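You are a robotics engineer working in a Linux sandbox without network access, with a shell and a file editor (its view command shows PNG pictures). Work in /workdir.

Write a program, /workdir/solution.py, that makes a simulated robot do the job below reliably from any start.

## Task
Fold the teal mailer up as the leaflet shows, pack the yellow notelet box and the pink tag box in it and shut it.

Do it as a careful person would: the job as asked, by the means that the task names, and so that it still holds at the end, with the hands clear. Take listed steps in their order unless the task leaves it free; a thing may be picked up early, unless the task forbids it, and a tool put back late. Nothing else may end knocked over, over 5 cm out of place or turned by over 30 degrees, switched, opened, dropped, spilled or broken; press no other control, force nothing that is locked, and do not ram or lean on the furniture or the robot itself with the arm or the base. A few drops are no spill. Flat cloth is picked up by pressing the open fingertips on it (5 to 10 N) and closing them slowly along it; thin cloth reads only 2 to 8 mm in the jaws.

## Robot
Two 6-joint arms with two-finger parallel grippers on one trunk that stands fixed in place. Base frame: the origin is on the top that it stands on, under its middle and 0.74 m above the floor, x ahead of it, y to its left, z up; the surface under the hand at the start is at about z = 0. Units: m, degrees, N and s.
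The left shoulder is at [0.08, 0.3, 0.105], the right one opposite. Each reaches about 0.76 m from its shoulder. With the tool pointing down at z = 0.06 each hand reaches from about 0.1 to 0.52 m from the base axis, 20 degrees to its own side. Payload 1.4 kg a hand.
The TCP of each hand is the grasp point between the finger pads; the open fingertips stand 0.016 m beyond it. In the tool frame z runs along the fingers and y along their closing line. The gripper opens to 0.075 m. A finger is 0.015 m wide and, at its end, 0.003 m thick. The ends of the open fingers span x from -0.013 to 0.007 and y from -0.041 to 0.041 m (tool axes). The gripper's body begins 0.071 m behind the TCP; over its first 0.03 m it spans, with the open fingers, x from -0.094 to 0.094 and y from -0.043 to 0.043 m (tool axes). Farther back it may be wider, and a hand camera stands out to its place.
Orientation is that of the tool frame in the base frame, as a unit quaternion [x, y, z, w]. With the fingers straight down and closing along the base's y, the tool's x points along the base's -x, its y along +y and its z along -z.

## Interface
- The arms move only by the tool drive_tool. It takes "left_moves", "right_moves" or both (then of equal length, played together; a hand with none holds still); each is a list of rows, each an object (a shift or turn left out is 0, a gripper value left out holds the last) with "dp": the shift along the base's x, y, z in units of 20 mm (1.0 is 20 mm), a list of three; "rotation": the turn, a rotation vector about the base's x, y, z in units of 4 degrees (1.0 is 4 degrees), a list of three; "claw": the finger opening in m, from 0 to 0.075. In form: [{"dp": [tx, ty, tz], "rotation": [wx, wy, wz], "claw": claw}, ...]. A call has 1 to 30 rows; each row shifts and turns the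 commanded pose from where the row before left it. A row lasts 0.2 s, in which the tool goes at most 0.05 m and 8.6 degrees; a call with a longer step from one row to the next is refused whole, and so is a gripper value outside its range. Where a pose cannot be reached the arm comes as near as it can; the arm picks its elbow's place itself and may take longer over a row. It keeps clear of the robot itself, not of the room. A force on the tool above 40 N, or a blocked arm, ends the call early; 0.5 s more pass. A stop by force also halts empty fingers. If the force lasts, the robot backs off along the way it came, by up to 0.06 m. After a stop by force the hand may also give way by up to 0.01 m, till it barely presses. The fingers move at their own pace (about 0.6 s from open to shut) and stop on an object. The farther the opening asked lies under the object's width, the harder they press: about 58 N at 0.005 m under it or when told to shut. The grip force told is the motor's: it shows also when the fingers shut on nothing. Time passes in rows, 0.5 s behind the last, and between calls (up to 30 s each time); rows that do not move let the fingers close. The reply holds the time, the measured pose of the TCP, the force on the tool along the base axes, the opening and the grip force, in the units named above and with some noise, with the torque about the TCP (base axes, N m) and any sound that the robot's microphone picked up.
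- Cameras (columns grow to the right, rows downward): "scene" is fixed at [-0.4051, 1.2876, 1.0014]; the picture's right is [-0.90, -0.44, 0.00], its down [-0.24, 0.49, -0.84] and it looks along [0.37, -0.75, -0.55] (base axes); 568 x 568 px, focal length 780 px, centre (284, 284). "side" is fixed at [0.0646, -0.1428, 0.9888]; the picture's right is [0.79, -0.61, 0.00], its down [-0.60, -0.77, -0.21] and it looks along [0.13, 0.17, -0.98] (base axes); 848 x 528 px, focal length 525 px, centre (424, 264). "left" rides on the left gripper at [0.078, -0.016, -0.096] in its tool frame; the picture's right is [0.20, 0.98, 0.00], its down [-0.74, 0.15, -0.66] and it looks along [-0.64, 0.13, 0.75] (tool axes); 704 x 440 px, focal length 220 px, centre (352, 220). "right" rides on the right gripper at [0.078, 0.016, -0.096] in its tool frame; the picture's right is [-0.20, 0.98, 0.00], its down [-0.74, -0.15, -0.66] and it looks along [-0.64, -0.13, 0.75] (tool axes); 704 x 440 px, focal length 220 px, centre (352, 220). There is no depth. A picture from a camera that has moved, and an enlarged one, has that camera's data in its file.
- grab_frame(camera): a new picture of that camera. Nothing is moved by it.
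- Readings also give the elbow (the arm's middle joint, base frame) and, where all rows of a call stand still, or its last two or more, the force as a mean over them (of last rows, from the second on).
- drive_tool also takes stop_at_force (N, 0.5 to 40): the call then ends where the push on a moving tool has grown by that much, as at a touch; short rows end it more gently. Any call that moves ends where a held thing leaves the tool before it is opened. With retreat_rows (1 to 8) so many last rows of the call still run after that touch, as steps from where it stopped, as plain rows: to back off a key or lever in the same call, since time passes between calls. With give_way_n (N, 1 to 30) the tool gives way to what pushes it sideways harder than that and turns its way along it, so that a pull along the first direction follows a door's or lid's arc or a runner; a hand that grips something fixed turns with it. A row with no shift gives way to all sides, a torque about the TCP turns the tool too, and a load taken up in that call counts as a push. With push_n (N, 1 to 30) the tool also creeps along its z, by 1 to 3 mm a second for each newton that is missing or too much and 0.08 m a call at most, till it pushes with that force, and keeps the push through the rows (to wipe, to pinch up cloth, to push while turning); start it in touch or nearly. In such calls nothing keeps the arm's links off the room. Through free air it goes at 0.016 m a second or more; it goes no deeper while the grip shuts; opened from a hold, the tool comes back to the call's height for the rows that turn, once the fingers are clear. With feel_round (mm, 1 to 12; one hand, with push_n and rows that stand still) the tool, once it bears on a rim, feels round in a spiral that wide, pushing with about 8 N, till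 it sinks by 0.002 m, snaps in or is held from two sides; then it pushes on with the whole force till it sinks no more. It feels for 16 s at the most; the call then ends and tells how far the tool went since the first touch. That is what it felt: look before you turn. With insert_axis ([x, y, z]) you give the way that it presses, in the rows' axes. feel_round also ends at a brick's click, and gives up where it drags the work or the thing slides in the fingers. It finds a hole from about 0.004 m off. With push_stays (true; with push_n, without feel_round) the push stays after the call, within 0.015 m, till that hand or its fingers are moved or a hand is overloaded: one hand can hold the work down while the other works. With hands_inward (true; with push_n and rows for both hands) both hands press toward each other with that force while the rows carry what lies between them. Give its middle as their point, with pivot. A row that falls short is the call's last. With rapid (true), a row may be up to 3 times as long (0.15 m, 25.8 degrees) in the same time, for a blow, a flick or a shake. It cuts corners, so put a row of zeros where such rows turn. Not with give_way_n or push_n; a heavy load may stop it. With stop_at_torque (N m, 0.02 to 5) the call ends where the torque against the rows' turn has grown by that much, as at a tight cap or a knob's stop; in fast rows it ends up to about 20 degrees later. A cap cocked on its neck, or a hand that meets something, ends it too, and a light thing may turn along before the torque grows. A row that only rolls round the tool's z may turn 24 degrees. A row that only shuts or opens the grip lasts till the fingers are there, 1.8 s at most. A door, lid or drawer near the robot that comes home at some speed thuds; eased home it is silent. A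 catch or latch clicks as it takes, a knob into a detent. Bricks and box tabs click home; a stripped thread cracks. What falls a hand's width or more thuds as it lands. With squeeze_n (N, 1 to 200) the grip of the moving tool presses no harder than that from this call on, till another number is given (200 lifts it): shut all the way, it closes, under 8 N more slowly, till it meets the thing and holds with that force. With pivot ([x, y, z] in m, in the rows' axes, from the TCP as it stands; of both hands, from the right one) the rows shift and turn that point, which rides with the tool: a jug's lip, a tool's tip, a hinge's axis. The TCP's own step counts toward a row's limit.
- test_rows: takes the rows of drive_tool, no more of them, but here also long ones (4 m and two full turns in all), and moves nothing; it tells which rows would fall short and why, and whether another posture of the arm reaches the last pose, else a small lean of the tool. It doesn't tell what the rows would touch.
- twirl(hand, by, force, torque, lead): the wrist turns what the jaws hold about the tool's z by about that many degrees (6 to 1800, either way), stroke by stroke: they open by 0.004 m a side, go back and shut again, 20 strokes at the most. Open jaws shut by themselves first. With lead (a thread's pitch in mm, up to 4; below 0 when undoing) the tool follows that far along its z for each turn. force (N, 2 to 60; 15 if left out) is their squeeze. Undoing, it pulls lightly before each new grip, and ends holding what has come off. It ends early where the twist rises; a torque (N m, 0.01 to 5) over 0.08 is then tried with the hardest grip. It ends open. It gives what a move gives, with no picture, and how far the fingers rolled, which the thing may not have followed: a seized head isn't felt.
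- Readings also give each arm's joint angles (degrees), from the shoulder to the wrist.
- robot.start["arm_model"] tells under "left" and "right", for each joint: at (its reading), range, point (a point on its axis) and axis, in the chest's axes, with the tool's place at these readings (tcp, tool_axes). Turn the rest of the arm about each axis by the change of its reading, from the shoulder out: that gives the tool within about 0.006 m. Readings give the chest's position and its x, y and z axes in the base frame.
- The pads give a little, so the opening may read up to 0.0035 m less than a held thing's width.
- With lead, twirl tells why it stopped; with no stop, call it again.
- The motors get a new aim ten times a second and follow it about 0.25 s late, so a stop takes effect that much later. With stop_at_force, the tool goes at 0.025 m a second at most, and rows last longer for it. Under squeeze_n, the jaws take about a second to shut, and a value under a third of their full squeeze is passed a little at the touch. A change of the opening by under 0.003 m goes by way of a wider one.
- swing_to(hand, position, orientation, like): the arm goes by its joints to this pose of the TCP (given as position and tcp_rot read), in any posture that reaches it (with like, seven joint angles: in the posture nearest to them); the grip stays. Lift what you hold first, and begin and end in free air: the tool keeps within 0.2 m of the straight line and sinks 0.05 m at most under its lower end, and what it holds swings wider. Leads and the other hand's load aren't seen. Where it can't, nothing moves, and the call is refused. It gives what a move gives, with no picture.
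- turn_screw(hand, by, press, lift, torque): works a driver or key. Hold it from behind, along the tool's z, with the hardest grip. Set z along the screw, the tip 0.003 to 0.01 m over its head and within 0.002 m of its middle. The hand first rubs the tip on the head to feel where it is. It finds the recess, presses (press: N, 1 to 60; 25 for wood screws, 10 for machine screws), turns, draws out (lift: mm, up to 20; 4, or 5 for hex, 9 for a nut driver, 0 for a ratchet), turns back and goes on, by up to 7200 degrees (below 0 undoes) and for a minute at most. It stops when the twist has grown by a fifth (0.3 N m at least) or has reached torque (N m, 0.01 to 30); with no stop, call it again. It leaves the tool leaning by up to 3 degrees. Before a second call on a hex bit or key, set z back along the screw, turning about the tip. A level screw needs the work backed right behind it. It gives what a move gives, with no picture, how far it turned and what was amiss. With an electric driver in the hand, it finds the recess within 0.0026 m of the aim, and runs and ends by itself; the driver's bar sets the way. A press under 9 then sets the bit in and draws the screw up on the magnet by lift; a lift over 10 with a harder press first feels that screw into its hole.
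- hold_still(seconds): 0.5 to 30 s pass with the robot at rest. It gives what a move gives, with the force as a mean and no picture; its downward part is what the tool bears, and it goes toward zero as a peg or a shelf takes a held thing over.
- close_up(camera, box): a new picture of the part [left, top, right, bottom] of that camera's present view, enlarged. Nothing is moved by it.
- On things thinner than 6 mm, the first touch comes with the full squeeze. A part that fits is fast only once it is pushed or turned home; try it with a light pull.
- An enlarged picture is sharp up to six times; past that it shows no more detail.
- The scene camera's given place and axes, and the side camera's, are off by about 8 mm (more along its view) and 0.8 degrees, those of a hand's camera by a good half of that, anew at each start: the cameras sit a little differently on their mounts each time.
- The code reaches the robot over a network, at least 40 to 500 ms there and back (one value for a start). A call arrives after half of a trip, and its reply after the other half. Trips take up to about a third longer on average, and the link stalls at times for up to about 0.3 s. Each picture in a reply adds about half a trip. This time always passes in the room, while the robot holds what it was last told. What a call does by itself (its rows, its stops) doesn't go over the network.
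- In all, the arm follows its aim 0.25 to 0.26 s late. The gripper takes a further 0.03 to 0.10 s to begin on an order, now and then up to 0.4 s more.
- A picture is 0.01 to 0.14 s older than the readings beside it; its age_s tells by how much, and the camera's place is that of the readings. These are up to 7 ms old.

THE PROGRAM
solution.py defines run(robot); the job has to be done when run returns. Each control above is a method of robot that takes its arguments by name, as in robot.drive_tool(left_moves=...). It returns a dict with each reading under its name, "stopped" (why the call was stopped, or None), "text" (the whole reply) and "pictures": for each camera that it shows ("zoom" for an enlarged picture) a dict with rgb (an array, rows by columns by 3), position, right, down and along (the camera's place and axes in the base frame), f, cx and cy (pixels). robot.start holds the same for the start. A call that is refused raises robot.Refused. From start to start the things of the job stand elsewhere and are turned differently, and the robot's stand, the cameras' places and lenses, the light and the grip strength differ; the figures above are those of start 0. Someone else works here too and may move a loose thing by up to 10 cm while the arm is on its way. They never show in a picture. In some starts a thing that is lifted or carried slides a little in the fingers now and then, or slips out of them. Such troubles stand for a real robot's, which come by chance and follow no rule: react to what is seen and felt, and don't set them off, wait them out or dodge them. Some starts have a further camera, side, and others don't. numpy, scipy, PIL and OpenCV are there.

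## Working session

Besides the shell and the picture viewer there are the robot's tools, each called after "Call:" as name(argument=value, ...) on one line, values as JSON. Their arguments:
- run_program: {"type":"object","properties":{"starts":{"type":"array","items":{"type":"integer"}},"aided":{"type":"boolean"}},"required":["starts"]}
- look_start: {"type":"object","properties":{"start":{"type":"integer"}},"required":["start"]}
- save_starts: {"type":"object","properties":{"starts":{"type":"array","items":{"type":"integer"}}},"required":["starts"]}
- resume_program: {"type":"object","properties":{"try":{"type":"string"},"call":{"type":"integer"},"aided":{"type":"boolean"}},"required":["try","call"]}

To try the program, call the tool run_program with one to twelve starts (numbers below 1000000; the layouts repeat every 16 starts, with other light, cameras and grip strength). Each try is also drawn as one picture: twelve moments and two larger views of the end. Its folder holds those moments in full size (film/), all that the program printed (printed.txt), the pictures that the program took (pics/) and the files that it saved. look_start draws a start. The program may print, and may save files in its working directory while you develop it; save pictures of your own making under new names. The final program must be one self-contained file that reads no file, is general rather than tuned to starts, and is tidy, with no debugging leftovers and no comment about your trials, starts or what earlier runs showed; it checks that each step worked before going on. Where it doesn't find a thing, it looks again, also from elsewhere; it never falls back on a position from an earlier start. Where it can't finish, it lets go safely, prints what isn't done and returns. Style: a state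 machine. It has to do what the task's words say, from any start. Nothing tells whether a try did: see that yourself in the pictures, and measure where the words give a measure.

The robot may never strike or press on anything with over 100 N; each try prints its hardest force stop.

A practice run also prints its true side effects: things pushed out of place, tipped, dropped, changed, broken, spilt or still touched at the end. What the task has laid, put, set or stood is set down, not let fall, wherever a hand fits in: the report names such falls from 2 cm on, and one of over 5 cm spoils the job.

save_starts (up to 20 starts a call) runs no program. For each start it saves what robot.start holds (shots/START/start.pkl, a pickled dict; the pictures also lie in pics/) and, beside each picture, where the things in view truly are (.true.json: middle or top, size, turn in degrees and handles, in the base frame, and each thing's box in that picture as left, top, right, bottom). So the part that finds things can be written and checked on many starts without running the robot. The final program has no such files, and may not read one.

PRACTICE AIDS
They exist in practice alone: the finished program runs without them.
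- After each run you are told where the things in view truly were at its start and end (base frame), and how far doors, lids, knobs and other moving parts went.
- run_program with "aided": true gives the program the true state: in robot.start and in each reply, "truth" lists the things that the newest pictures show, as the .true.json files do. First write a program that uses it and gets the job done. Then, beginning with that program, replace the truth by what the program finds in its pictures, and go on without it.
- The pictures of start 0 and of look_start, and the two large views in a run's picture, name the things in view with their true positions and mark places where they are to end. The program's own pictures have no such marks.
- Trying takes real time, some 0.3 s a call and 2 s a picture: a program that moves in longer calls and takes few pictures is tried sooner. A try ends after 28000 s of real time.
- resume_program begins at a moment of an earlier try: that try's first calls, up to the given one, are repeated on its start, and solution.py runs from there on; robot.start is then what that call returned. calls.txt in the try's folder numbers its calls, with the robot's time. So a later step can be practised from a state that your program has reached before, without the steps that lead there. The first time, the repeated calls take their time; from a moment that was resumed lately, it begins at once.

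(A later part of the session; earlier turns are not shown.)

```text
truly, parts that move: teal mailer right lid wing turns from 90 (shut) to 0 (open) degrees: 0 at the start, 0 to 172 on the way, 103.2 at the end; teal mailer tuck flap turns from 90 (shut) to 0 (open) degrees: -0 at the start, -0 to 104.1 on the way, 86.4 at the end; teal mailer lid turns from 90 (shut) to 0 (open) degrees: -0 at the start, -2.2 to 98.5 on the way, 93 at the end; teal mailer right back ear turns from 90 (shut) to 0 (open) degrees: 0 at the start, 0 to 172 on the way, 89.5 at the end; teal mailer back wall turns from 90 (shut) to 0 (open) degrees: -0 at the start, -0 to 89.3 on the way, 89.3 at the end; teal mailer right inner wall turns from 90 (shut) to 0 (open) degrees: 0 at the start, 0 to 109.5 on the way, 93.2 at the end; teal mailer right wall top turns from 90 (shut) to 0 (open) degrees: 0 at the start, 0 to 95.8 on the way, 86 at the end; teal mailer right outer wall turns from 90 (shut) to 0 (open) degrees: -0 at the start, -0 to 90.5 on the way, 89.5 at the end
survey clear bring bring bring settle first_ear walls front_wall front_ear front_ear side_wall side_wall fill fill shut finish | missing []

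start 51: the program ran to its end; ended at 1521 s after 510 calls; force stops 1, the hardest at 40 N; side effects: none; picture: runs/079_start51/film.png
truly, at the start (base frame, m): teal mailer middle [0.145, -0.08, 0.002], turned -109.0 degrees; yellow notelet box middle [0.193, 0.229, 0.009], turned 116.0 degrees; teal mailer inside top [0.149, -0.081, 0.003], turned -109.0 degrees; pink tag box middle [0.248, -0.449, 0.009], turned 63.0 degrees; teal mailer left inner wall middle [0.205, 0.092, 0.002], turned to 0.0 degrees (shut 90.0, open 0.0); teal mailer left wall top middle [0.194, 0.062, 0.002], turned to 0.0 degrees (shut 90.0, open 0.0); teal mailer left back ear middle [0.261, -0.004, 0.002], turned to 0.0 degrees (shut 90.0, open 0.0); teal mailer left outer wall middle [0.184, 0.031, 0.002], turned to -0.0 degrees (shut 90.0, open 0.0); teal mailer left lid wing middle [0.338, -0.043, 0.002], turned to 0.0 degrees (shut 90.0, open 0.0); mailer leaflet middle [0.546, -0.058, 0.133], turned -79.0 degrees; second type tray middle [0.205, -0.4, -0.202], turned -90.0 degrees; teal mailer left front ear middle [0.102, 0.052, 0.002], turned to -0.0 degrees (shut 90.0, open 0.0); teal mailer right inner wall middle [0.085, -0.251, 0.002], turned to 0.0 degrees (shut 90.0, open 0.0); teal mailer right lid wing middle [0.274, -0.229, 0.002], turned to 0.0 degrees (shut 90.0, open 0.0); teal mailer right back ear middle [0.189, -0.211, 0.002], turned to 0.0 degrees (shut 90.0, open 0.0); teal mailer right wall top middle [0.096, -0.221, 0.002], turned to 0.0 degrees (shut 90.0, open 0.0)
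truly, at the end (base frame, m): teal mailer middle [0.268, -0.001, 0.002], turned -84.0 degrees; yellow notelet box middle [0.268, -0.003, 0.012], turned 95.0 degrees; teal mailer inside top [0.272, -0.001, 0.003], turned -84.0 degrees; pink tag box middle [0.267, -0.004, 0.029], turned -85.0 degrees; teal mailer left wall top middle [0.259, 0.084, 0.06], turned to 86.1 degrees (shut 90.0, open 0.0); teal mailer right wall top middle [0.277, -0.086, 0.06], turned to 84.4 degrees (shut 90.0, open 0.0); teal mailer left outer wall middle [0.259, 0.087, 0.031], turned to 89.5 degrees (shut 90.0, open 0.0); teal mailer left back ear middle [0.291, 0.087, 0.03], turned to 89.5 degrees (shut 90.0, open 0.0); teal mailer right outer wall middle [0.278, -0.089, 0.031], turned to 89.5 degrees (shut 90.0, open 0.0); teal mailer left inner wall middle [0.26, 0.08, 0.032], turned to 93.2 degrees (shut 90.0, open 0.0); teal mailer right front ear middle [0.247, -0.089, 0.029], turned to 89.5 degrees (shut 90.0, open 0.0); teal mailer left front ear middle [0.228, 0.08, 0.029], turned to 89.5 degrees (shut 90.0, open 0.0); teal mailer left lid wing middle [0.263, 0.071, 0.037], turned to 103.2 degrees (shut 90.0, open 0.0); teal mailer right inner wall middle [0.277, -0.082, 0.032], turned to 94.9 degrees (shut 90.0, open 0.0); teal mailer right back ear middle [0.309, -0.082, 0.03], turned to 89.5 degrees (shut 90.0, open 0.0); teal mailer right lid wing middle [0.278, -0.073, 0.037], turned to 103.2 degrees (shut 90.0, open 0.0)
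truly, parts that move: teal mailer left inner wall turns from 90 (shut) to 0 (open) degrees: 0 at the start, -0.1 to 112.6 on the way, 93.2 at the end; teal mailer left wall top turns from 90 (shut) to 0 (open) degrees: 0 at the start, -0.3 to 89.9 on the way, 86.1 at the end; teal mailer left back ear turns from 90 (shut) to 0 (open) degrees: 0 at the start, 0 to 172 on the way, 89.5 at the end; teal mailer left outer wall turns from 90 (shut) to 0 (open) degrees: -0 at the start, -0 to 90.5 on the way, 89.5 at the end; teal mailer left lid wing turns from 90 (shut) to 0 (open) degrees: 0 at the start, 0 to 172 on the way, 103.2 at the end; teal mailer left front ear turns from 90 (shut) to 0 (open) degrees: -0 at the start, -24 to 164.4 on the way, 89.5 at the end; teal mailer right inner wall turns from 90 (shut) to 0 (open) degrees: 0 at the start, 0 to 109.3 on the way, 94.9 at the end; teal mailer right lid wing turns from 90 (shut) to 0 (open) degrees: 0 at the start, 0 to 172 on the way, 103.2 at the end
survey clear bring bring bring settle first_ear walls front_wall front_ear front_ear front_ear centre side_wall side_wall fill fill shut finish | missing []

start 68: the program ran to its end; ended at 1802 s after 549 calls; force stops 0; side effects: none; picture: runs/079_start68/film.png
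truly, at the start (base frame, m): teal mailer middle [0.16, -0.071, 0.002], turned 89.0 degrees; yellow notelet box middle [0.015, -0.45, 0.009], turned 138.0 degrees; teal mailer inside top [0.156, -0.071, 0.003], turned 89.0 degrees; pink tag box middle [0.126, 0.421, 0.009], turned -177.0 degrees; teal mailer left front ear middle [0.242, -0.183, 0.002], turned to -0.0 degrees (shut 90.0, open 0.0); teal mailer left inner wall middle [0.156, -0.253, 0.002], turned to 0.0 degrees (shut 90.0, open 0.0); teal mailer left wall top middle [0.157, -0.221, 0.002], turned to 0.0 degrees (shut 90.0, open 0.0); teal mailer left outer wall middle [0.157, -0.189, 0.002], turned to -0.0 degrees (shut 90.0, open 0.0); teal mailer front wall middle [0.245, -0.073, 0.002], turned to 0.0 degrees (shut 90.0, open 0.0); teal mailer left back ear middle [0.073, -0.179, 0.002], turned to 0.0 degrees (shut 90.0, open 0.0); teal mailer right front ear middle [0.246, 0.037, 0.002], turned to -0.0 degrees (shut 90.0, open 0.0); teal mailer right inner wall middle [0.164, 0.11, 0.002], turned to 0.0 degrees (shut 90.0, open 0.0); teal mailer back wall middle [0.074, -0.07, 0.002], turned to -0.0 degrees (shut 90.0, open 0.0); teal mailer right wall top middle [0.163, 0.078, 0.002], turned to 0.0 degrees (shut 90.0, open 0.0); teal mailer right outer wall middle [0.162, 0.046, 0.002], turned to -0.0 degrees (shut 90.0, open 0.0); teal mailer left lid wing middle [-0.013, -0.166, 0.002], turned to 0.0 degrees (shut 90.0, open 0.0)
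truly, at the end (base frame, m): teal mailer middle [0.224, 0.006, 0.002], turned -89.0 degrees; yellow notelet box middle [0.227, 0.004, 0.012], turned -88.0 degrees; teal mailer inside top [0.228, 0.006, 0.003], turned -89.0 degrees; pink tag box middle [0.227, 0.005, 0.029], turned 91.0 degrees; teal mailer left wall top middle [0.222, 0.091, 0.06], turned to 89.3 degrees (shut 90.0, open 0.0); teal mailer right wall top middle [0.226, -0.079, 0.06], turned to 87.1 degrees (shut 90.0, open 0.0); teal mailer left outer wall middle [0.222, 0.094, 0.031], turned to 89.5 degrees (shut 90.0, open 0.0); teal mailer left back ear middle [0.257, 0.092, 0.032], turned to 89.4 degrees (shut 90.0, open 0.0); teal mailer left inner wall middle [0.222, 0.087, 0.031], turned to 90.0 degrees (shut 90.0, open 0.0); teal mailer left front ear middle [0.189, 0.09, 0.031], turned to 89.5 degrees (shut 90.0, open 0.0); teal mailer left lid wing middle [0.23, 0.078, 0.036], turned to 103.2 degrees (shut 90.0, open 0.0); teal mailer right outer wall middle [0.226, -0.083, 0.031], turned to 89.5 degrees (shut 90.0, open 0.0); teal mailer right back ear middle [0.261, -0.079, 0.032], turned to 89.4 degrees (shut 90.0, open 0.0); teal mailer right inner wall middle [0.226, -0.076, 0.031], turned to 92.2 degrees (shut 90.0, open 0.0); teal mailer right front ear middle [0.193, -0.08, 0.031], turned to 89.5 degrees (shut 90.0, open 0.0); teal mailer right lid wing middle [0.233, -0.066, 0.036], turned to 103.2 degrees (shut 90.0, open 0.0)
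truly, parts that move: teal mailer left front ear turns from 90 (shut) to 0 (open) degrees: -0 at the start, -29.8 to 163.8 on the way, 89.5 at the end; teal mailer left inner wall turns from 90 (shut) to 0 (open) degrees: 0 at the start, 0 to 110.1 on the way, 90 at the end; teal mailer left wall top turns from 90 (shut) to 0 (open) degrees: 0 at the start, 0 to 90.7 on the way, 89.3 at the end; teal mailer left outer wall turns from 90 (shut) to 0 (open) degrees: -0 at the start, -0 to 90.4 on the way, 89.5 at the end; teal mailer front wall turns from 90 (shut) to 0 (open) degrees: 0 at the start, 0 to 147.4 on the way, 86.4 at the end; teal mailer left back ear turns from 90 (shut) to 0 (open) degrees: 0 at the start, 0 to 172 on the way, 89.4 at the end; teal mailer right front ear turns from 90 (shut) to 0 (open) degrees: -0 at the start, -29.8 to 161.9 on the way, 89.5 at the end; teal mailer right inner wall turns from 90 (shut) to 0 (open) degrees: 0 at the start, 0 to 111.4 on the way, 92.2 at the end
survey clear bring bring bring bring bring bring bring bring settle first_ear walls front_wall front_ear front_ear side_wall side_wall fill fill shut | missing ['the lid is not shut']

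start 38: the program ran to its end; ended at 1263 s after 420 calls; force stops 0; side effects: none; picture: runs/079_start38/film.png
truly, at the start (base frame, m): teal mailer middle [0.148, 0.029, 0.002], turned -102.0 degrees; yellow notelet box middle [0.258, 0.342, 0.009], turned -118.0 degrees; teal mailer inside top [0.152, 0.028, 0.003], turned -102.0 degrees; pink tag box middle [0.237, -0.314, 0.009], turned 84.0 degrees; teal mailer left lid wing middle [0.335, 0.09, 0.002], turned to 0.0 degrees (shut 90.0, open 0.0); teal mailer right lid wing middle [0.295, -0.102, 0.002], turned to 0.0 degrees (shut 90.0, open 0.0); teal mailer left back ear middle [0.253, 0.119, 0.002], turned to 0.0 degrees (shut 90.0, open 0.0); teal mailer left inner wall middle [0.185, 0.206, 0.002], turned to 0.0 degrees (shut 90.0, open 0.0); teal mailer left wall top middle [0.179, 0.175, 0.002], turned to 0.0 degrees (shut 90.0, open 0.0); teal mailer left outer wall middle [0.172, 0.144, 0.002], turned to -0.0 degrees (shut 90.0, open 0.0); teal mailer tuck flap middle [0.393, -0.022, 0.002], turned to -0.0 degrees (shut 90.0, open 0.0); teal mailer right back ear middle [0.208, -0.096, 0.002], turned to 0.0 degrees (shut 90.0, open 0.0); mailer leaflet middle [0.556, 0.011, 0.133], turned -80.0 degrees; teal mailer lid middle [0.314, -0.006, 0.002], turned to -0.0 degrees (shut 90.0, open 0.0); teal mailer right inner wall middle [0.111, -0.149, 0.002], turned to 0.0 degrees (shut 90.0, open 0.0); teal mailer back wall middle [0.232, 0.011, 0.002], turned to -0.0 degrees (shut 90.0, open 0.0)
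truly, at the end (base frame, m): teal mailer middle [0.273, -0.006, 0.002], turned -83.0 degrees; yellow notelet box middle [0.274, -0.003, 0.012], turned 95.0 degrees; pink tag box middle [0.277, -0.008, 0.029], turned -83.0 degrees; teal mailer right wall top middle [0.284, -0.091, 0.06], turned to 82.5 degrees (shut 90.0, open 0.0); teal mailer left wall top middle [0.263, 0.078, 0.06], turned to 84.2 degrees (shut 90.0, open 0.0); teal mailer right outer wall middle [0.284, -0.094, 0.031], turned to 89.6 degrees (shut 90.0, open 0.0); teal mailer right inner wall middle [0.283, -0.087, 0.032], turned to 96.7 degrees (shut 90.0, open 0.0); teal mailer left outer wall middle [0.263, 0.082, 0.031], turned to 89.5 degrees (shut 90.0, open 0.0); teal mailer right back ear middle [0.315, -0.087, 0.03], turned to 89.5 degrees (shut 90.0, open 0.0); teal mailer right lid wing middle [0.284, -0.078, 0.037], turned to 103.2 degrees (shut 90.0, open 0.0); teal mailer left back ear middle [0.295, 0.082, 0.03], turned to 89.5 degrees (shut 90.0, open 0.0); teal mailer left inner wall middle [0.264, 0.074, 0.032], turned to 95.0 degrees (shut 90.0, open 0.0); teal mailer left front ear middle [0.232, 0.074, 0.029], turned to 89.5 degrees (shut 90.0, open 0.0); teal mailer left lid wing middle [0.267, 0.066, 0.037], turned to 103.2 degrees (shut 90.0, open 0.0); teal mailer lid middle [0.276, -0.006, 0.057], turned to 93.0 degrees (shut 90.0, open 0.0); teal mailer front wall middle [0.218, -0.013, 0.03], turned to 91.3 degrees (shut 90.0, open 0.0)
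truly, parts that move: teal mailer left lid wing turns from 90 (shut) to 0 (open) degrees: 0 at the start, 0 to 172 on the way, 103.2 at the end; teal mailer right lid wing turns from 90 (shut) to 0 (open) degrees: 0 at the start, 0 to 172 on the way, 103.2 at the end; teal mailer left back ear turns from 90 (shut) to 0 (open) degrees: 0 at the start, 0 to 172 on the way, 89.5 at the end; teal mailer left inner wall turns from 90 (shut) to 0 (open) degrees: 0 at the start, 0 to 112.8 on the way, 95 at the end; teal mailer left wall top turns from 90 (shut) to 0 (open) degrees: 0 at the start, 0 to 89.9 on the way, 84.2 at the end; teal mailer left outer wall turns from 90 (shut) to 0 (open) degrees: -0 at the start, -0 to 90.4 on the way, 89.5 at the end; teal mailer tuck flap turns from 90 (shut) to 0 (open) degrees: -0 at the start, -0 to 106.8 on the way, 86.5 at the end; teal mailer right back ear turns from 90 (shut) to 0 (open) degrees: 0 at the start, 0 to 172 on the way, 89.5 at the end
survey clear bring bring settle first_ear walls front_wall front_ear front_ear side_wall side_wall fill fill shut finish | missing []

start 72: the program ran to its end; ended at 1785 s after 582 calls; force stops 0; side effects: none; picture: runs/079_start72/film.png
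truly, at the start (base frame, m): teal mailer middle [0.186, -0.114, 0.002], turned 111.0 degrees; yellow notelet box middle [0.171, -0.493, 0.009], turned -5.0 degrees; teal mailer inside top [0.183, -0.115, 0.003], turned 111.0 degrees; pink tag box middle [0.22, 0.227, 0.009], turned 62.0 degrees; teal mailer left front ear middle [0.304, -0.186, 0.002], turned to -0.0 degrees (shut 90.0, open 0.0); teal mailer left inner wall middle [0.252, -0.283, 0.002], turned to 0.0 degrees (shut 90.0, open 0.0); teal mailer left wall top middle [0.24, -0.254, 0.002], turned to 0.0 degrees (shut 90.0, open 0.0); teal mailer left outer wall middle [0.229, -0.223, 0.002], turned to -0.0 degrees (shut 90.0, open 0.0); teal mailer front wall middle [0.266, -0.083, 0.002], turned to 0.0 degrees (shut 90.0, open 0.0); teal mailer left back ear middle [0.147, -0.246, 0.002], turned to 0.0 degrees (shut 90.0, open 0.0); teal mailer right front ear middle [0.225, 0.019, 0.002], turned to -0.0 degrees (shut 90.0, open 0.0); teal mailer back wall middle [0.106, -0.145, 0.002], turned to -0.0 degrees (shut 90.0, open 0.0); teal mailer left lid wing middle [0.063, -0.267, 0.002], turned to 0.0 degrees (shut 90.0, open 0.0); teal mailer right inner wall middle [0.121, 0.056, 0.002], turned to 0.0 degrees (shut 90.0, open 0.0); teal mailer right wall top middle [0.132, 0.026, 0.002], turned to 0.0 degrees (shut 90.0, open 0.0); teal mailer right outer wall middle [0.144, -0.004, 0.002], turned to -0.0 degrees (shut 90.0, open 0.0)
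truly, at the end (base frame, m): teal mailer middle [0.298, 0.026, 0.002], turned -90.0 degrees; yellow notelet box middle [0.299, 0.024, 0.012], turned 89.0 degrees; teal mailer inside top [0.302, 0.026, 0.003], turned -90.0 degrees; pink tag box middle [0.302, 0.028, 0.029], turned 89.0 degrees; teal mailer left lid wing middle [0.312, 0.098, 0.093], turned to 103.1 degrees (shut 90.0, open 0.0); teal mailer left wall top middle [0.299, 0.111, 0.06], turned to 88.7 degrees (shut 90.0, open 0.0); teal mailer left outer wall middle [0.299, 0.114, 0.031], turned to 89.5 degrees (shut 90.0, open 0.0); teal mailer left front ear middle [0.266, 0.111, 0.03], turned to 89.5 degrees (shut 90.0, open 0.0); teal mailer left inner wall middle [0.299, 0.107, 0.031], turned to 90.6 degrees (shut 90.0, open 0.0); teal mailer left back ear middle [0.333, 0.111, 0.032], turned to 89.4 degrees (shut 90.0, open 0.0); teal mailer right lid wing middle [0.311, -0.047, 0.093], turned to 103.1 degrees (shut 90.0, open 0.0); teal mailer right wall top middle [0.297, -0.06, 0.06], turned to 87.8 degrees (shut 90.0, open 0.0); teal mailer tuck flap middle [0.294, 0.026, 0.174], turned to -28.1 degrees (shut 90.0, open 0.0); teal mailer right outer wall middle [0.297, -0.063, 0.031], turned to 89.5 degrees (shut 90.0, open 0.0); teal mailer right front ear middle [0.265, -0.059, 0.03], turned to 89.5 degrees (shut 90.0, open 0.0); teal mailer right inner wall middle [0.297, -0.056, 0.031], turned to 91.4 degrees (shut 90.0, open 0.0)
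truly, parts that move: teal mailer left front ear turns from 90 (shut) to 0 (open) degrees: -0 at the start, -33.4 to 165.6 on the way, 89.5 at the end; teal mailer left inner wall turns from 90 (shut) to 0 (open) degrees: 0 at the start, 0 to 108.8 on the way, 90.6 at the end; teal mailer left wall top turns from 90 (shut) to 0 (open) degrees: 0 at the start, -0.1 to 90.8 on the way, 88.7 at the end; teal mailer left outer wall turns from 90 (shut) to 0 (open) degrees: -0 at the start, -0 to 90.3 on the way, 89.5 at the end; teal mailer front wall turns from 90 (shut) to 0 (open) degrees: 0 at the start, 0 to 148.2 on the way, 87.5 at the end; teal mailer left back ear turns from 90 (shut) to 0 (open) degrees: 0 at the start, 0 to 172 on the way, 89.4 at the end; teal mailer right front ear turns from 90 (shut) to 0 (open) degrees: -0 at the start, -33.4 to 168.3 on the way, 89.5 at the end; teal mailer back wall turns from 90 (shut) to 0 (open) degrees: -0 at the start, -0 to 86.6 on the way, 84 at the end
survey clear bring bring bring bring bring settle first_ear walls front_wall front_ear front_ear side_wall side_wall fill fill shut search search | missing ['the lid is not shut']

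start 41: the program ran to its end; ended at 1722 s after 601 calls; force stops 0; side effects: none; picture: runs/079_start41/film.png
truly, at the start (base frame, m): teal mailer middle [0.328, -0.158, 0.002], turned 92.0 degrees; yellow notelet box middle [0.109, -0.465, 0.009], turned -34.0 degrees; teal mailer inside top [0.324, -0.158, 0.003], turned 92.0 degrees; pink tag box middle [0.274, 0.22, 0.009], turned -17.0 degrees; teal mailer left front ear middle [0.416, -0.265, 0.002], turned to -0.0 degrees (shut 90.0, open 0.0); teal mailer left wall top middle [0.334, -0.308, 0.002], turned to 0.0 degrees (shut 90.0, open 0.0); teal mailer left outer wall middle [0.332, -0.276, 0.002], turned to -0.0 degrees (shut 90.0, open 0.0); teal mailer left inner wall middle [0.335, -0.34, 0.002], turned to 0.0 degrees (shut 90.0, open 0.0); teal mailer front wall middle [0.413, -0.155, 0.002], turned to 0.0 degrees (shut 90.0, open 0.0); teal mailer left back ear middle [0.248, -0.271, 0.002], turned to 0.0 degrees (shut 90.0, open 0.0); teal mailer back wall middle [0.243, -0.161, 0.002], turned to -0.0 degrees (shut 90.0, open 0.0); teal mailer left lid wing middle [0.162, -0.262, 0.002], turned to 0.0 degrees (shut 90.0, open 0.0); teal mailer right front ear middle [0.409, -0.045, 0.002], turned to -0.0 degrees (shut 90.0, open 0.0); teal mailer right outer wall middle [0.324, -0.041, 0.002], turned to -0.0 degrees (shut 90.0, open 0.0); teal mailer lid middle [0.159, -0.164, 0.002], turned to -0.0 degrees (shut 90.0, open 0.0); teal mailer right inner wall middle [0.322, 0.023, 0.002], turned to 0.0 degrees (shut 90.0, open 0.0)
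truly, at the end (base frame, m): teal mailer middle [0.358, 0.033, 0.002], turned -89.0 degrees; yellow notelet box middle [0.382, 0.018, 0.012], turned 91.0 degrees; teal mailer inside top [0.362, 0.033, 0.003], turned -89.0 degrees; pink tag box middle [0.387, 0.018, 0.029], turned -88.0 degrees; teal mailer left wall top middle [0.357, 0.118, 0.06], turned to 86.1 degrees (shut 90.0, open 0.0); teal mailer left lid wing middle [0.376, 0.105, 0.1], turned to 103.1 degrees (shut 90.0, open 0.0); teal mailer left front ear middle [0.322, 0.117, 0.032], turned to 89.4 degrees (shut 90.0, open 0.0); teal mailer left outer wall middle [0.357, 0.121, 0.031], turned to 89.5 degrees (shut 90.0, open 0.0); teal mailer left inner wall middle [0.357, 0.114, 0.032], turned to 93.2 degrees (shut 90.0, open 0.0); teal mailer left back ear middle [0.391, 0.118, 0.032], turned to 89.4 degrees (shut 90.0, open 0.0); teal mailer tuck flap middle [0.347, 0.033, 0.156], turned to 68.8 degrees (shut 90.0, open 0.0); teal mailer right wall top middle [0.36, -0.052, 0.06], turned to 87.5 degrees (shut 90.0, open 0.0); teal mailer right front ear middle [0.325, -0.053, 0.032], turned to 89.5 degrees (shut 90.0, open 0.0); teal mailer right lid wing middle [0.379, -0.039, 0.1], turned to 102.8 degrees (shut 90.0, open 0.0); teal mailer lid middle [0.397, 0.033, 0.109], turned to 32.1 degrees (shut 90.0, open 0.0); teal mailer right outer wall middle [0.36, -0.056, 0.031], turned to 89.6 degrees (shut 90.0, open 0.0)
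truly, parts that move: teal mailer left front ear turns from 90 (shut) to 0 (open) degrees: -0 at the start, -31.8 to 161.8 on the way, 89.4 at the end; teal mailer left wall top turns from 90 (shut) to 0 (open) degrees: 0 at the start, -0.1 to 91.3 on the way, 86.1 at the end; teal mailer left outer wall turns from 90 (shut) to 0 (open) degrees: -0 at the start, -0.2 to 90.4 on the way, 89.5 at the end; teal mailer left inner wall turns from 90 (shut) to 0 (open) degrees: 0 at the start, 0 to 112.9 on the way, 93.2 at the end; teal mailer front wall turns from 90 (shut) to 0 (open) degrees: 0 at the start, 0 to 147.8 on the way, 84 at the end; teal mailer left back ear turns from 90 (shut) to 0 (open) degrees: 0 at the start, 0 to 172 on the way, 89.4 at the end; teal mailer back wall turns from 90 (shut) to 0 (open) degrees: -0 at the start, -0 to 86.8 on the way, 83.9 at the end; teal mailer left lid wing turns from 90 (shut) to 0 (open) degrees: 0 at the start, 0 to 172 on the way, 103.1 at the end
survey clear bring bring bring bring settle first_ear walls front_wall front_ear front_ear side_wall side_wall fill fill shut centre shut centre centre centre centre | missing ['the lid is not shut']

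start 44: the program ran to its end; ended at 1827 s after 554 calls; force stops 0; side effects: none; picture: runs/079_start44/film.png
truly, at the start (base frame, m): teal mailer middle [0.152, -0.011, 0.002], turned -121.0 degrees; yellow notelet box middle [0.228, 0.32, 0.009], turned -1.0 degrees; teal mailer inside top [0.155, -0.013, 0.003], turned -121.0 degrees; pink tag box middle [0.298, -0.29, 0.009], turned -112.0 degrees; teal mailer tuck flap middle [0.366, -0.139, 0.002], turned to -0.0 degrees (shut 90.0, open 0.0); teal mailer right lid wing middle [0.248, -0.183, 0.002], turned to 0.0 degrees (shut 90.0, open 0.0); teal mailer left inner wall middle [0.244, 0.145, 0.002], turned to 0.0 degrees (shut 90.0, open 0.0); teal mailer lid middle [0.297, -0.098, 0.002], turned to -0.0 degrees (shut 90.0, open 0.0); teal mailer left wall top middle [0.228, 0.118, 0.002], turned to 0.0 degrees (shut 90.0, open 0.0); mailer leaflet middle [0.563, -0.043, 0.133], turned -78.0 degrees; teal mailer left outer wall middle [0.212, 0.09, 0.002], turned to -0.0 degrees (shut 90.0, open 0.0); teal mailer right back ear middle [0.168, -0.149, 0.002], turned to 0.0 degrees (shut 90.0, open 0.0); teal mailer left back ear middle [0.28, 0.04, 0.002], turned to 0.0 degrees (shut 90.0, open 0.0); teal mailer left lid wing middle [0.348, -0.014, 0.002], turned to 0.0 degrees (shut 90.0, open 0.0); teal mailer back wall middle [0.225, -0.055, 0.002], turned to -0.0 degrees (shut 90.0, open 0.0); teal mailer left front ear middle [0.135, 0.126, 0.002], turned to -0.0 degrees (shut 90.0, open 0.0)
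truly, at the end (base frame, m): teal mailer middle [0.285, 0.025, 0.002], turned -94.0 degrees; yellow notelet box middle [0.285, 0.016, 0.012], turned -95.0 degrees; teal mailer inside top [0.289, 0.024, 0.003], turned -94.0 degrees; pink tag box middle [0.29, 0.021, 0.029], turned -95.0 degrees; teal mailer left lid wing middle [0.306, 0.096, 0.096], turned to 103.1 degrees (shut 90.0, open 0.0); teal mailer left wall top middle [0.291, 0.11, 0.06], turned to 87.9 degrees (shut 90.0, open 0.0); teal mailer left front ear middle [0.257, 0.112, 0.031], turned to 89.4 degrees (shut 90.0, open 0.0); teal mailer left outer wall middle [0.292, 0.113, 0.031], turned to 89.5 degrees (shut 90.0, open 0.0); teal mailer left inner wall middle [0.291, 0.106, 0.031], turned to 91.4 degrees (shut 90.0, open 0.0); teal mailer left back ear middle [0.326, 0.107, 0.032], turned to 89.4 degrees (shut 90.0, open 0.0); teal mailer right lid wing middle [0.296, -0.048, 0.096], turned to 103.1 degrees (shut 90.0, open 0.0); teal mailer right wall top middle [0.279, -0.06, 0.06], turned to 84.7 degrees (shut 90.0, open 0.0); teal mailer tuck flap middle [0.286, 0.025, 0.178], turned to -21.5 degrees (shut 90.0, open 0.0); teal mailer right outer wall middle [0.279, -0.064, 0.031], turned to 89.5 degrees (shut 90.0, open 0.0); teal mailer right inner wall middle [0.28, -0.057, 0.032], turned to 94.6 degrees (shut 90.0, open 0.0); teal mailer lid middle [0.319, 0.022, 0.106], turned to 37.7 degrees (shut 90.0, open 0.0)
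truly, parts that move: teal mailer tuck flap turns from 90 (shut) to 0 (open) degrees: -0 at the start, -52.1 to 59.1 on the way, -21.5 at the end; teal mailer right lid wing turns from 90 (shut) to 0 (open) degrees: 0 at the start, -0.4 to 172 on the way, 103.1 at the end; teal mailer left inner wall turns from 90 (shut) to 0 (open) degrees: 0 at the start, 0 to 110 on the way, 91.4 at the end; teal mailer lid turns from 90 (shut) to 0 (open) degrees: -0 at the start, -2.6 to 78.8 on the way, 37.7 at the end; teal mailer left wall top turns from 90 (shut) to 0 (open) degrees: 0 at the start, -0.2 to 89.1 on the way, 87.9 at the end; teal mailer left outer wall turns from 90 (shut) to 0 (open) degrees: -0 at the start, -0.3 to 90.8 on the way, 89.5 at the end; teal mailer right back ear turns from 90 (shut) to 0 (open) degrees: 0 at the start, 0 to 172 on the way, 89.4 at the end; teal mailer left back ear turns from 90 (shut) to 0 (open) degrees: 0 at the start, 0 to 172 on the way, 89.4 at the end
survey clear bring bring bring settle first_ear walls front_wall front_ear front_ear side_wall side_wall fill fill shut search search search | missing ['the lid is not shut']

start 45: the program ran to its end; ended at 1729 s after 639 calls; force stops 0; side effects: none; picture: runs/079_start45/film.png
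truly, at the start (base frame, m): teal mailer middle [0.186, 0.159, 0.002], turned 88.0 degrees; yellow notelet box middle [0.274, -0.077, 0.009], turned 145.0 degrees; teal mailer inside top [0.182, 0.159, 0.003], turned 88.0 degrees; pink tag box middle [0.003, 0.496, 0.009], turned 97.0 degrees; teal mailer right front ear middle [0.273, 0.267, 0.002], turned to -0.0 degrees (shut 90.0, open 0.0); teal mailer front wall middle [0.271, 0.157, 0.002], turned to 0.0 degrees (shut 90.0, open 0.0); teal mailer right wall top middle [0.19, 0.309, 0.002], turned to 0.0 degrees (shut 90.0, open 0.0); teal mailer right outer wall middle [0.189, 0.277, 0.002], turned to -0.0 degrees (shut 90.0, open 0.0); teal mailer right inner wall middle [0.191, 0.341, 0.002], turned to 0.0 degrees (shut 90.0, open 0.0); teal mailer left front ear middle [0.267, 0.047, 0.002], turned to -0.0 degrees (shut 90.0, open 0.0); teal mailer right back ear middle [0.105, 0.271, 0.002], turned to 0.0 degrees (shut 90.0, open 0.0); teal mailer back wall middle [0.101, 0.162, 0.002], turned to -0.0 degrees (shut 90.0, open 0.0); teal mailer left outer wall middle [0.183, 0.042, 0.002], turned to -0.0 degrees (shut 90.0, open 0.0); teal mailer left inner wall middle [0.181, -0.022, 0.002], turned to 0.0 degrees (shut 90.0, open 0.0); teal mailer left wall top middle [0.182, 0.009, 0.002], turned to 0.0 degrees (shut 90.0, open 0.0); star ornament middle [0.187, 0.38, -0.19], turned 90.0 degrees
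truly, at the end (base frame, m): teal mailer middle [0.26, 0.005, 0.002], turned -80.0 degrees; yellow notelet box middle [0.249, -0.002, 0.012], turned -80.0 degrees; teal mailer inside top [0.264, 0.006, 0.003], turned -80.0 degrees; pink tag box middle [0.253, -0.001, 0.029], turned -81.0 degrees; teal mailer left wall top middle [0.245, 0.089, 0.06], turned to 88.2 degrees (shut 90.0, open 0.0); teal mailer right wall top middle [0.275, -0.079, 0.06], turned to 86.2 degrees (shut 90.0, open 0.0); teal mailer left back ear middle [0.277, 0.094, 0.03], turned to 89.5 degrees (shut 90.0, open 0.0); teal mailer left outer wall middle [0.245, 0.092, 0.031], turned to 89.5 degrees (shut 90.0, open 0.0); teal mailer left inner wall middle [0.246, 0.085, 0.031], turned to 91.1 degrees (shut 90.0, open 0.0); teal mailer right front ear middle [0.245, -0.084, 0.029], turned to 89.5 degrees (shut 90.0, open 0.0); teal mailer right outer wall middle [0.276, -0.082, 0.031], turned to 89.5 degrees (shut 90.0, open 0.0); teal mailer left lid wing middle [0.249, 0.077, 0.037], turned to 102.9 degrees (shut 90.0, open 0.0); teal mailer left front ear middle [0.215, 0.083, 0.029], turned to 89.5 degrees (shut 90.0, open 0.0); teal mailer right inner wall middle [0.275, -0.075, 0.031], turned to 93.1 degrees (shut 90.0, open 0.0); teal mailer right lid wing middle [0.275, -0.066, 0.037], turned to 102.8 degrees (shut 90.0, open 0.0); teal mailer right back ear middle [0.307, -0.073, 0.03], turned to 89.5 degrees (shut 90.0, open 0.0)
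truly, parts that move: teal mailer right front ear turns from 90 (shut) to 0 (open) degrees: -0 at the start, -27.9 to 164.8 on the way, 89.5 at the end; teal mailer front wall turns from 90 (shut) to 0 (open) degrees: 0 at the start, 0 to 146.9 on the way, 91.3 at the end; teal mailer right wall top turns from 90 (shut) to 0 (open) degrees: 0 at the start, 0 to 95.3 on the way, 86.2 at the end; teal mailer right outer wall turns from 90 (shut) to 0 (open) degrees: -0 at the start, -0 to 90.5 on the way, 89.5 at the end; teal mailer right inner wall turns from 90 (shut) to 0 (open) degrees: 0 at the start, 0 to 110.9 on the way, 93.1 at the end; teal mailer left front ear turns from 90 (shut) to 0 (open) degrees: -0 at the start, -27.9 to 164.3 on the way, 89.5 at the end; teal mailer right back ear turns from 90 (shut) to 0 (open) degrees: 0 at the start, 0 to 172 on the way, 89.5 at the end; teal mailer back wall turns from 90 (shut) to 0 (open) degrees: -0 at the start, -0.1 to 89.2 on the way, 89.2 at the end
survey clear bring bring bring bring bring bring bring bring settle first_ear walls front_wall front_ear front_ear side_wall side_wall fill fill shut finish | missing []

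start 46: the program ran to its end; ended at 1513 s after 566 calls; force stops 1, the hardest at 40 N; side effects: none; picture: runs/079_start46/film.png
truly, at the start (base frame, m): teal mailer middle [0.238, 0.17, 0.002], turned 84.0 degrees; yellow notelet box middle [0.013, -0.121, 0.009], turned 91.0 degrees; teal mailer inside top [0.234, 0.17, 0.003], turned 84.0 degrees; pink tag box middle [0.14, 0.435, 0.009], turned 119.0 degrees; teal mailer left inner wall middle [0.218, -0.011, 0.002], turned to 0.0 degrees (shut 90.0, open 0.0); teal mailer left front ear middle [0.31, 0.051, 0.002], turned to -0.0 degrees (shut 90.0, open 0.0); teal mailer right inner wall middle [0.258, 0.35, 0.002], turned to 0.0 degrees (shut 90.0, open 0.0); teal mailer left wall top middle [0.222, 0.021, 0.002], turned to 0.0 degrees (shut 90.0, open 0.0); teal mailer right lid wing middle [0.08, 0.286, 0.002], turned to 0.0 degrees (shut 90.0, open 0.0); teal mailer right back ear middle [0.167, 0.288, 0.002], turned to 0.0 degrees (shut 90.0, open 0.0); teal mailer right wall top middle [0.255, 0.318, 0.002], turned to 0.0 degrees (shut 90.0, open 0.0); teal mailer left outer wall middle [0.225, 0.053, 0.002], turned to -0.0 degrees (shut 90.0, open 0.0); teal mailer right outer wall middle [0.251, 0.286, 0.002], turned to -0.0 degrees (shut 90.0, open 0.0)
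truly, at the end (base frame, m): teal mailer middle [0.287, 0.025, 0.002], turned -81.0 degrees; yellow notelet box middle [0.28, 0.026, 0.012], turned 93.0 degrees; teal mailer inside top [0.291, 0.026, 0.003], turned -81.0 degrees; pink tag box middle [0.281, 0.028, 0.029], turned -90.0 degrees; teal mailer left wall top middle [0.274, 0.11, 0.06], turned to 88.2 degrees (shut 90.0, open 0.0); teal mailer left outer wall middle [0.273, 0.113, 0.031], turned to 89.5 degrees (shut 90.0, open 0.0); teal mailer left back ear middle [0.305, 0.114, 0.03], turned to 89.5 degrees (shut 90.0, open 0.0); teal mailer left inner wall middle [0.274, 0.106, 0.031], turned to 91.1 degrees (shut 90.0, open 0.0); teal mailer left front ear middle [0.243, 0.105, 0.029], turned to 89.5 degrees (shut 90.0, open 0.0); teal mailer left lid wing middle [0.278, 0.097, 0.037], turned to 103.1 degrees (shut 90.0, open 0.0); teal mailer right wall top middle [0.3, -0.059, 0.06], turned to 87.0 degrees (shut 90.0, open 0.0); teal mailer right front ear middle [0.269, -0.063, 0.029], turned to 89.5 degrees (shut 90.0, open 0.0); teal mailer right outer wall middle [0.3, -0.062, 0.031], turned to 89.5 degrees (shut 90.0, open 0.0); teal mailer right inner wall middle [0.299, -0.055, 0.031], turned to 92.2 degrees (shut 90.0, open 0.0); teal mailer right lid wing middle [0.3, -0.046, 0.037], turned to 103.1 degrees (shut 90.0, open 0.0); teal mailer right back ear middle [0.331, -0.054, 0.03], turned to 89.5 degrees (shut 90.0, open 0.0)
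truly, parts that move: teal mailer left inner wall turns from 90 (shut) to 0 (open) degrees: 0 at the start, -2.8 to 113 on the way, 91.1 at the end; teal mailer left front ear turns from 90 (shut) to 0 (open) degrees: -0 at the start, -29.9 to 168 on the way, 89.5 at the end; teal mailer right inner wall turns from 90 (shut) to 0 (open) degrees: 0 at the start, -0.1 to 109.4 on the way, 92.2 at the end; teal mailer left wall top turns from 90 (shut) to 0 (open) degrees: 0 at the start, -2.1 to 90.8 on the way, 88.2 at the end; teal mailer right lid wing turns from 90 (shut) to 0 (open) degrees: 0 at the start, -0.1 to 172 on the way, 103.1 at the end; teal mailer right back ear turns from 90 (shut) to 0 (open) degrees: 0 at the start, 0 to 172 on the way, 89.5 at the end; teal mailer right wall top turns from 90 (shut) to 0 (open) degrees: 0 at the start, -0.1 to 96.2 on the way, 87 at the end; teal mailer left outer wall turns from 90 (shut) to 0 (open) degrees: -0 at the start, -0.4 to 90.4 on the way, 89.5 at the end
survey clear bring bring bring bring bring bring settle first_ear walls front_wall front_ear front_ear side_wall side_wall fill fill shut finish | missing []

start 47: the program ran to its end; ended at 1777 s after 610 calls; force stops 0; side effects: none; picture: runs/079_start47/film.png
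truly, at the start (base frame, m): teal mailer middle [0.217, 0.009, 0.002], turned 87.0 degrees; yellow notelet box middle [0.201, -0.343, 0.009], turned 94.0 degrees; teal mailer inside top [0.213, 0.009, 0.003], turned 87.0 degrees; pink tag box middle [0.238, 0.41, 0.009], turned -61.0 degrees; teal mailer left front ear middle [0.295, -0.105, 0.002], turned to -0.0 degrees (shut 90.0, open 0.0); teal mailer left inner wall middle [0.207, -0.172, 0.002], turned to 0.0 degrees (shut 90.0, open 0.0); teal mailer left wall top middle [0.209, -0.14, 0.002], turned to 0.0 degrees (shut 90.0, open 0.0); teal mailer left outer wall middle [0.21, -0.108, 0.002], turned to -0.0 degrees (shut 90.0, open 0.0); teal mailer right inner wall middle [0.228, 0.191, 0.002], turned to 0.0 degrees (shut 90.0, open 0.0); teal mailer front wall middle [0.302, 0.004, 0.002], turned to 0.0 degrees (shut 90.0, open 0.0); teal mailer right wall top middle [0.226, 0.159, 0.002], turned to 0.0 degrees (shut 90.0, open 0.0); teal mailer left back ear middle [0.127, -0.096, 0.002], turned to 0.0 degrees (shut 90.0, open 0.0); teal mailer right outer wall middle [0.224, 0.126, 0.002], turned to -0.0 degrees (shut 90.0, open 0.0); teal mailer right front ear middle [0.308, 0.114, 0.002], turned to -0.0 degrees (shut 90.0, open 0.0); teal mailer right back ear middle [0.14, 0.124, 0.002], turned to 0.0 degrees (shut 90.0, open 0.0); teal mailer back wall middle [0.132, 0.014, 0.002], turned to -0.0 degrees (shut 90.0, open 0.0)
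truly, at the end (base frame, m): teal mailer middle [0.264, 0.022, 0.002], turned -89.0 degrees; yellow notelet box middle [0.265, 0.018, 0.012], turned -90.0 degrees; teal mailer inside top [0.268, 0.022, 0.003], turned -89.0 degrees; pink tag box middle [0.266, 0.026, 0.029], turned 90.0 degrees; teal mailer left wall top middle [0.262, 0.108, 0.06], turned to 89.4 degrees (shut 90.0, open 0.0); teal mailer left outer wall middle [0.262, 0.111, 0.031], turned to 89.5 degrees (shut 90.0, open 0.0); teal mailer left back ear middle [0.296, 0.108, 0.031], turned to 89.4 degrees (shut 90.0, open 0.0); teal mailer left front ear middle [0.228, 0.107, 0.031], turned to 89.4 degrees (shut 90.0, open 0.0); teal mailer left inner wall middle [0.262, 0.104, 0.031], turned to 89.9 degrees (shut 90.0, open 0.0); teal mailer left lid wing middle [0.269, 0.095, 0.036], turned to 103.1 degrees (shut 90.0, open 0.0); teal mailer right wall top middle [0.266, -0.063, 0.06], turned to 90.0 degrees (shut 90.0, open 0.0); teal mailer right outer wall middle [0.266, -0.066, 0.031], turned to 89.5 degrees (shut 90.0, open 0.0); teal mailer right back ear middle [0.3, -0.062, 0.031], turned to 89.4 degrees (shut 90.0, open 0.0); teal mailer right inner wall middle [0.266, -0.059, 0.031], turned to 89.3 degrees (shut 90.0, open 0.0); teal mailer right lid wing middle [0.272, -0.05, 0.036], turned to 103.1 degrees (shut 90.0, open 0.0); teal mailer lid middle [0.27, 0.022, 0.057], turned to 97.4 degrees (shut 90.0, open 0.0)
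truly, parts that move: teal mailer left front ear turns from 90 (shut) to 0 (open) degrees: -0 at the start, -32.2 to 165 on the way, 89.4 at the end; teal mailer left inner wall turns from 90 (shut) to 0 (open) degrees: 0 at the start, -0.1 to 112.4 on the way, 89.9 at the end; teal mailer left wall top turns from 90 (shut) to 0 (open) degrees: 0 at the start, -0.1 to 92.4 on the way, 89.4 at the end; teal mailer left outer wall turns from 90 (shut) to 0 (open) degrees: -0 at the start, -0 to 90.4 on the way, 89.5 at the end; teal mailer right inner wall turns from 90 (shut) to 0 (open) degrees: 0 at the start, 0 to 107.3 on the way, 89.3 at the end; teal mailer front wall turns from 90 (shut) to 0 (open) degrees: 0 at the start, 0 to 147.9 on the way, 85.8 at the end; teal mailer right wall top turns from 90 (shut) to 0 (open) degrees: 0 at the start, -0.1 to 98.8 on the way, 90 at the end; teal mailer left back ear turns from 90 (shut) to 0 (open) degrees: 0 at the start, 0 to 172 on the way, 89.4 at the end
survey clear bring bring bring bring bring bring bring settle first_ear walls walls front_wall front_ear front_ear side_wall side_wall fill fill shut | missing ['the lid is not shut']
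```

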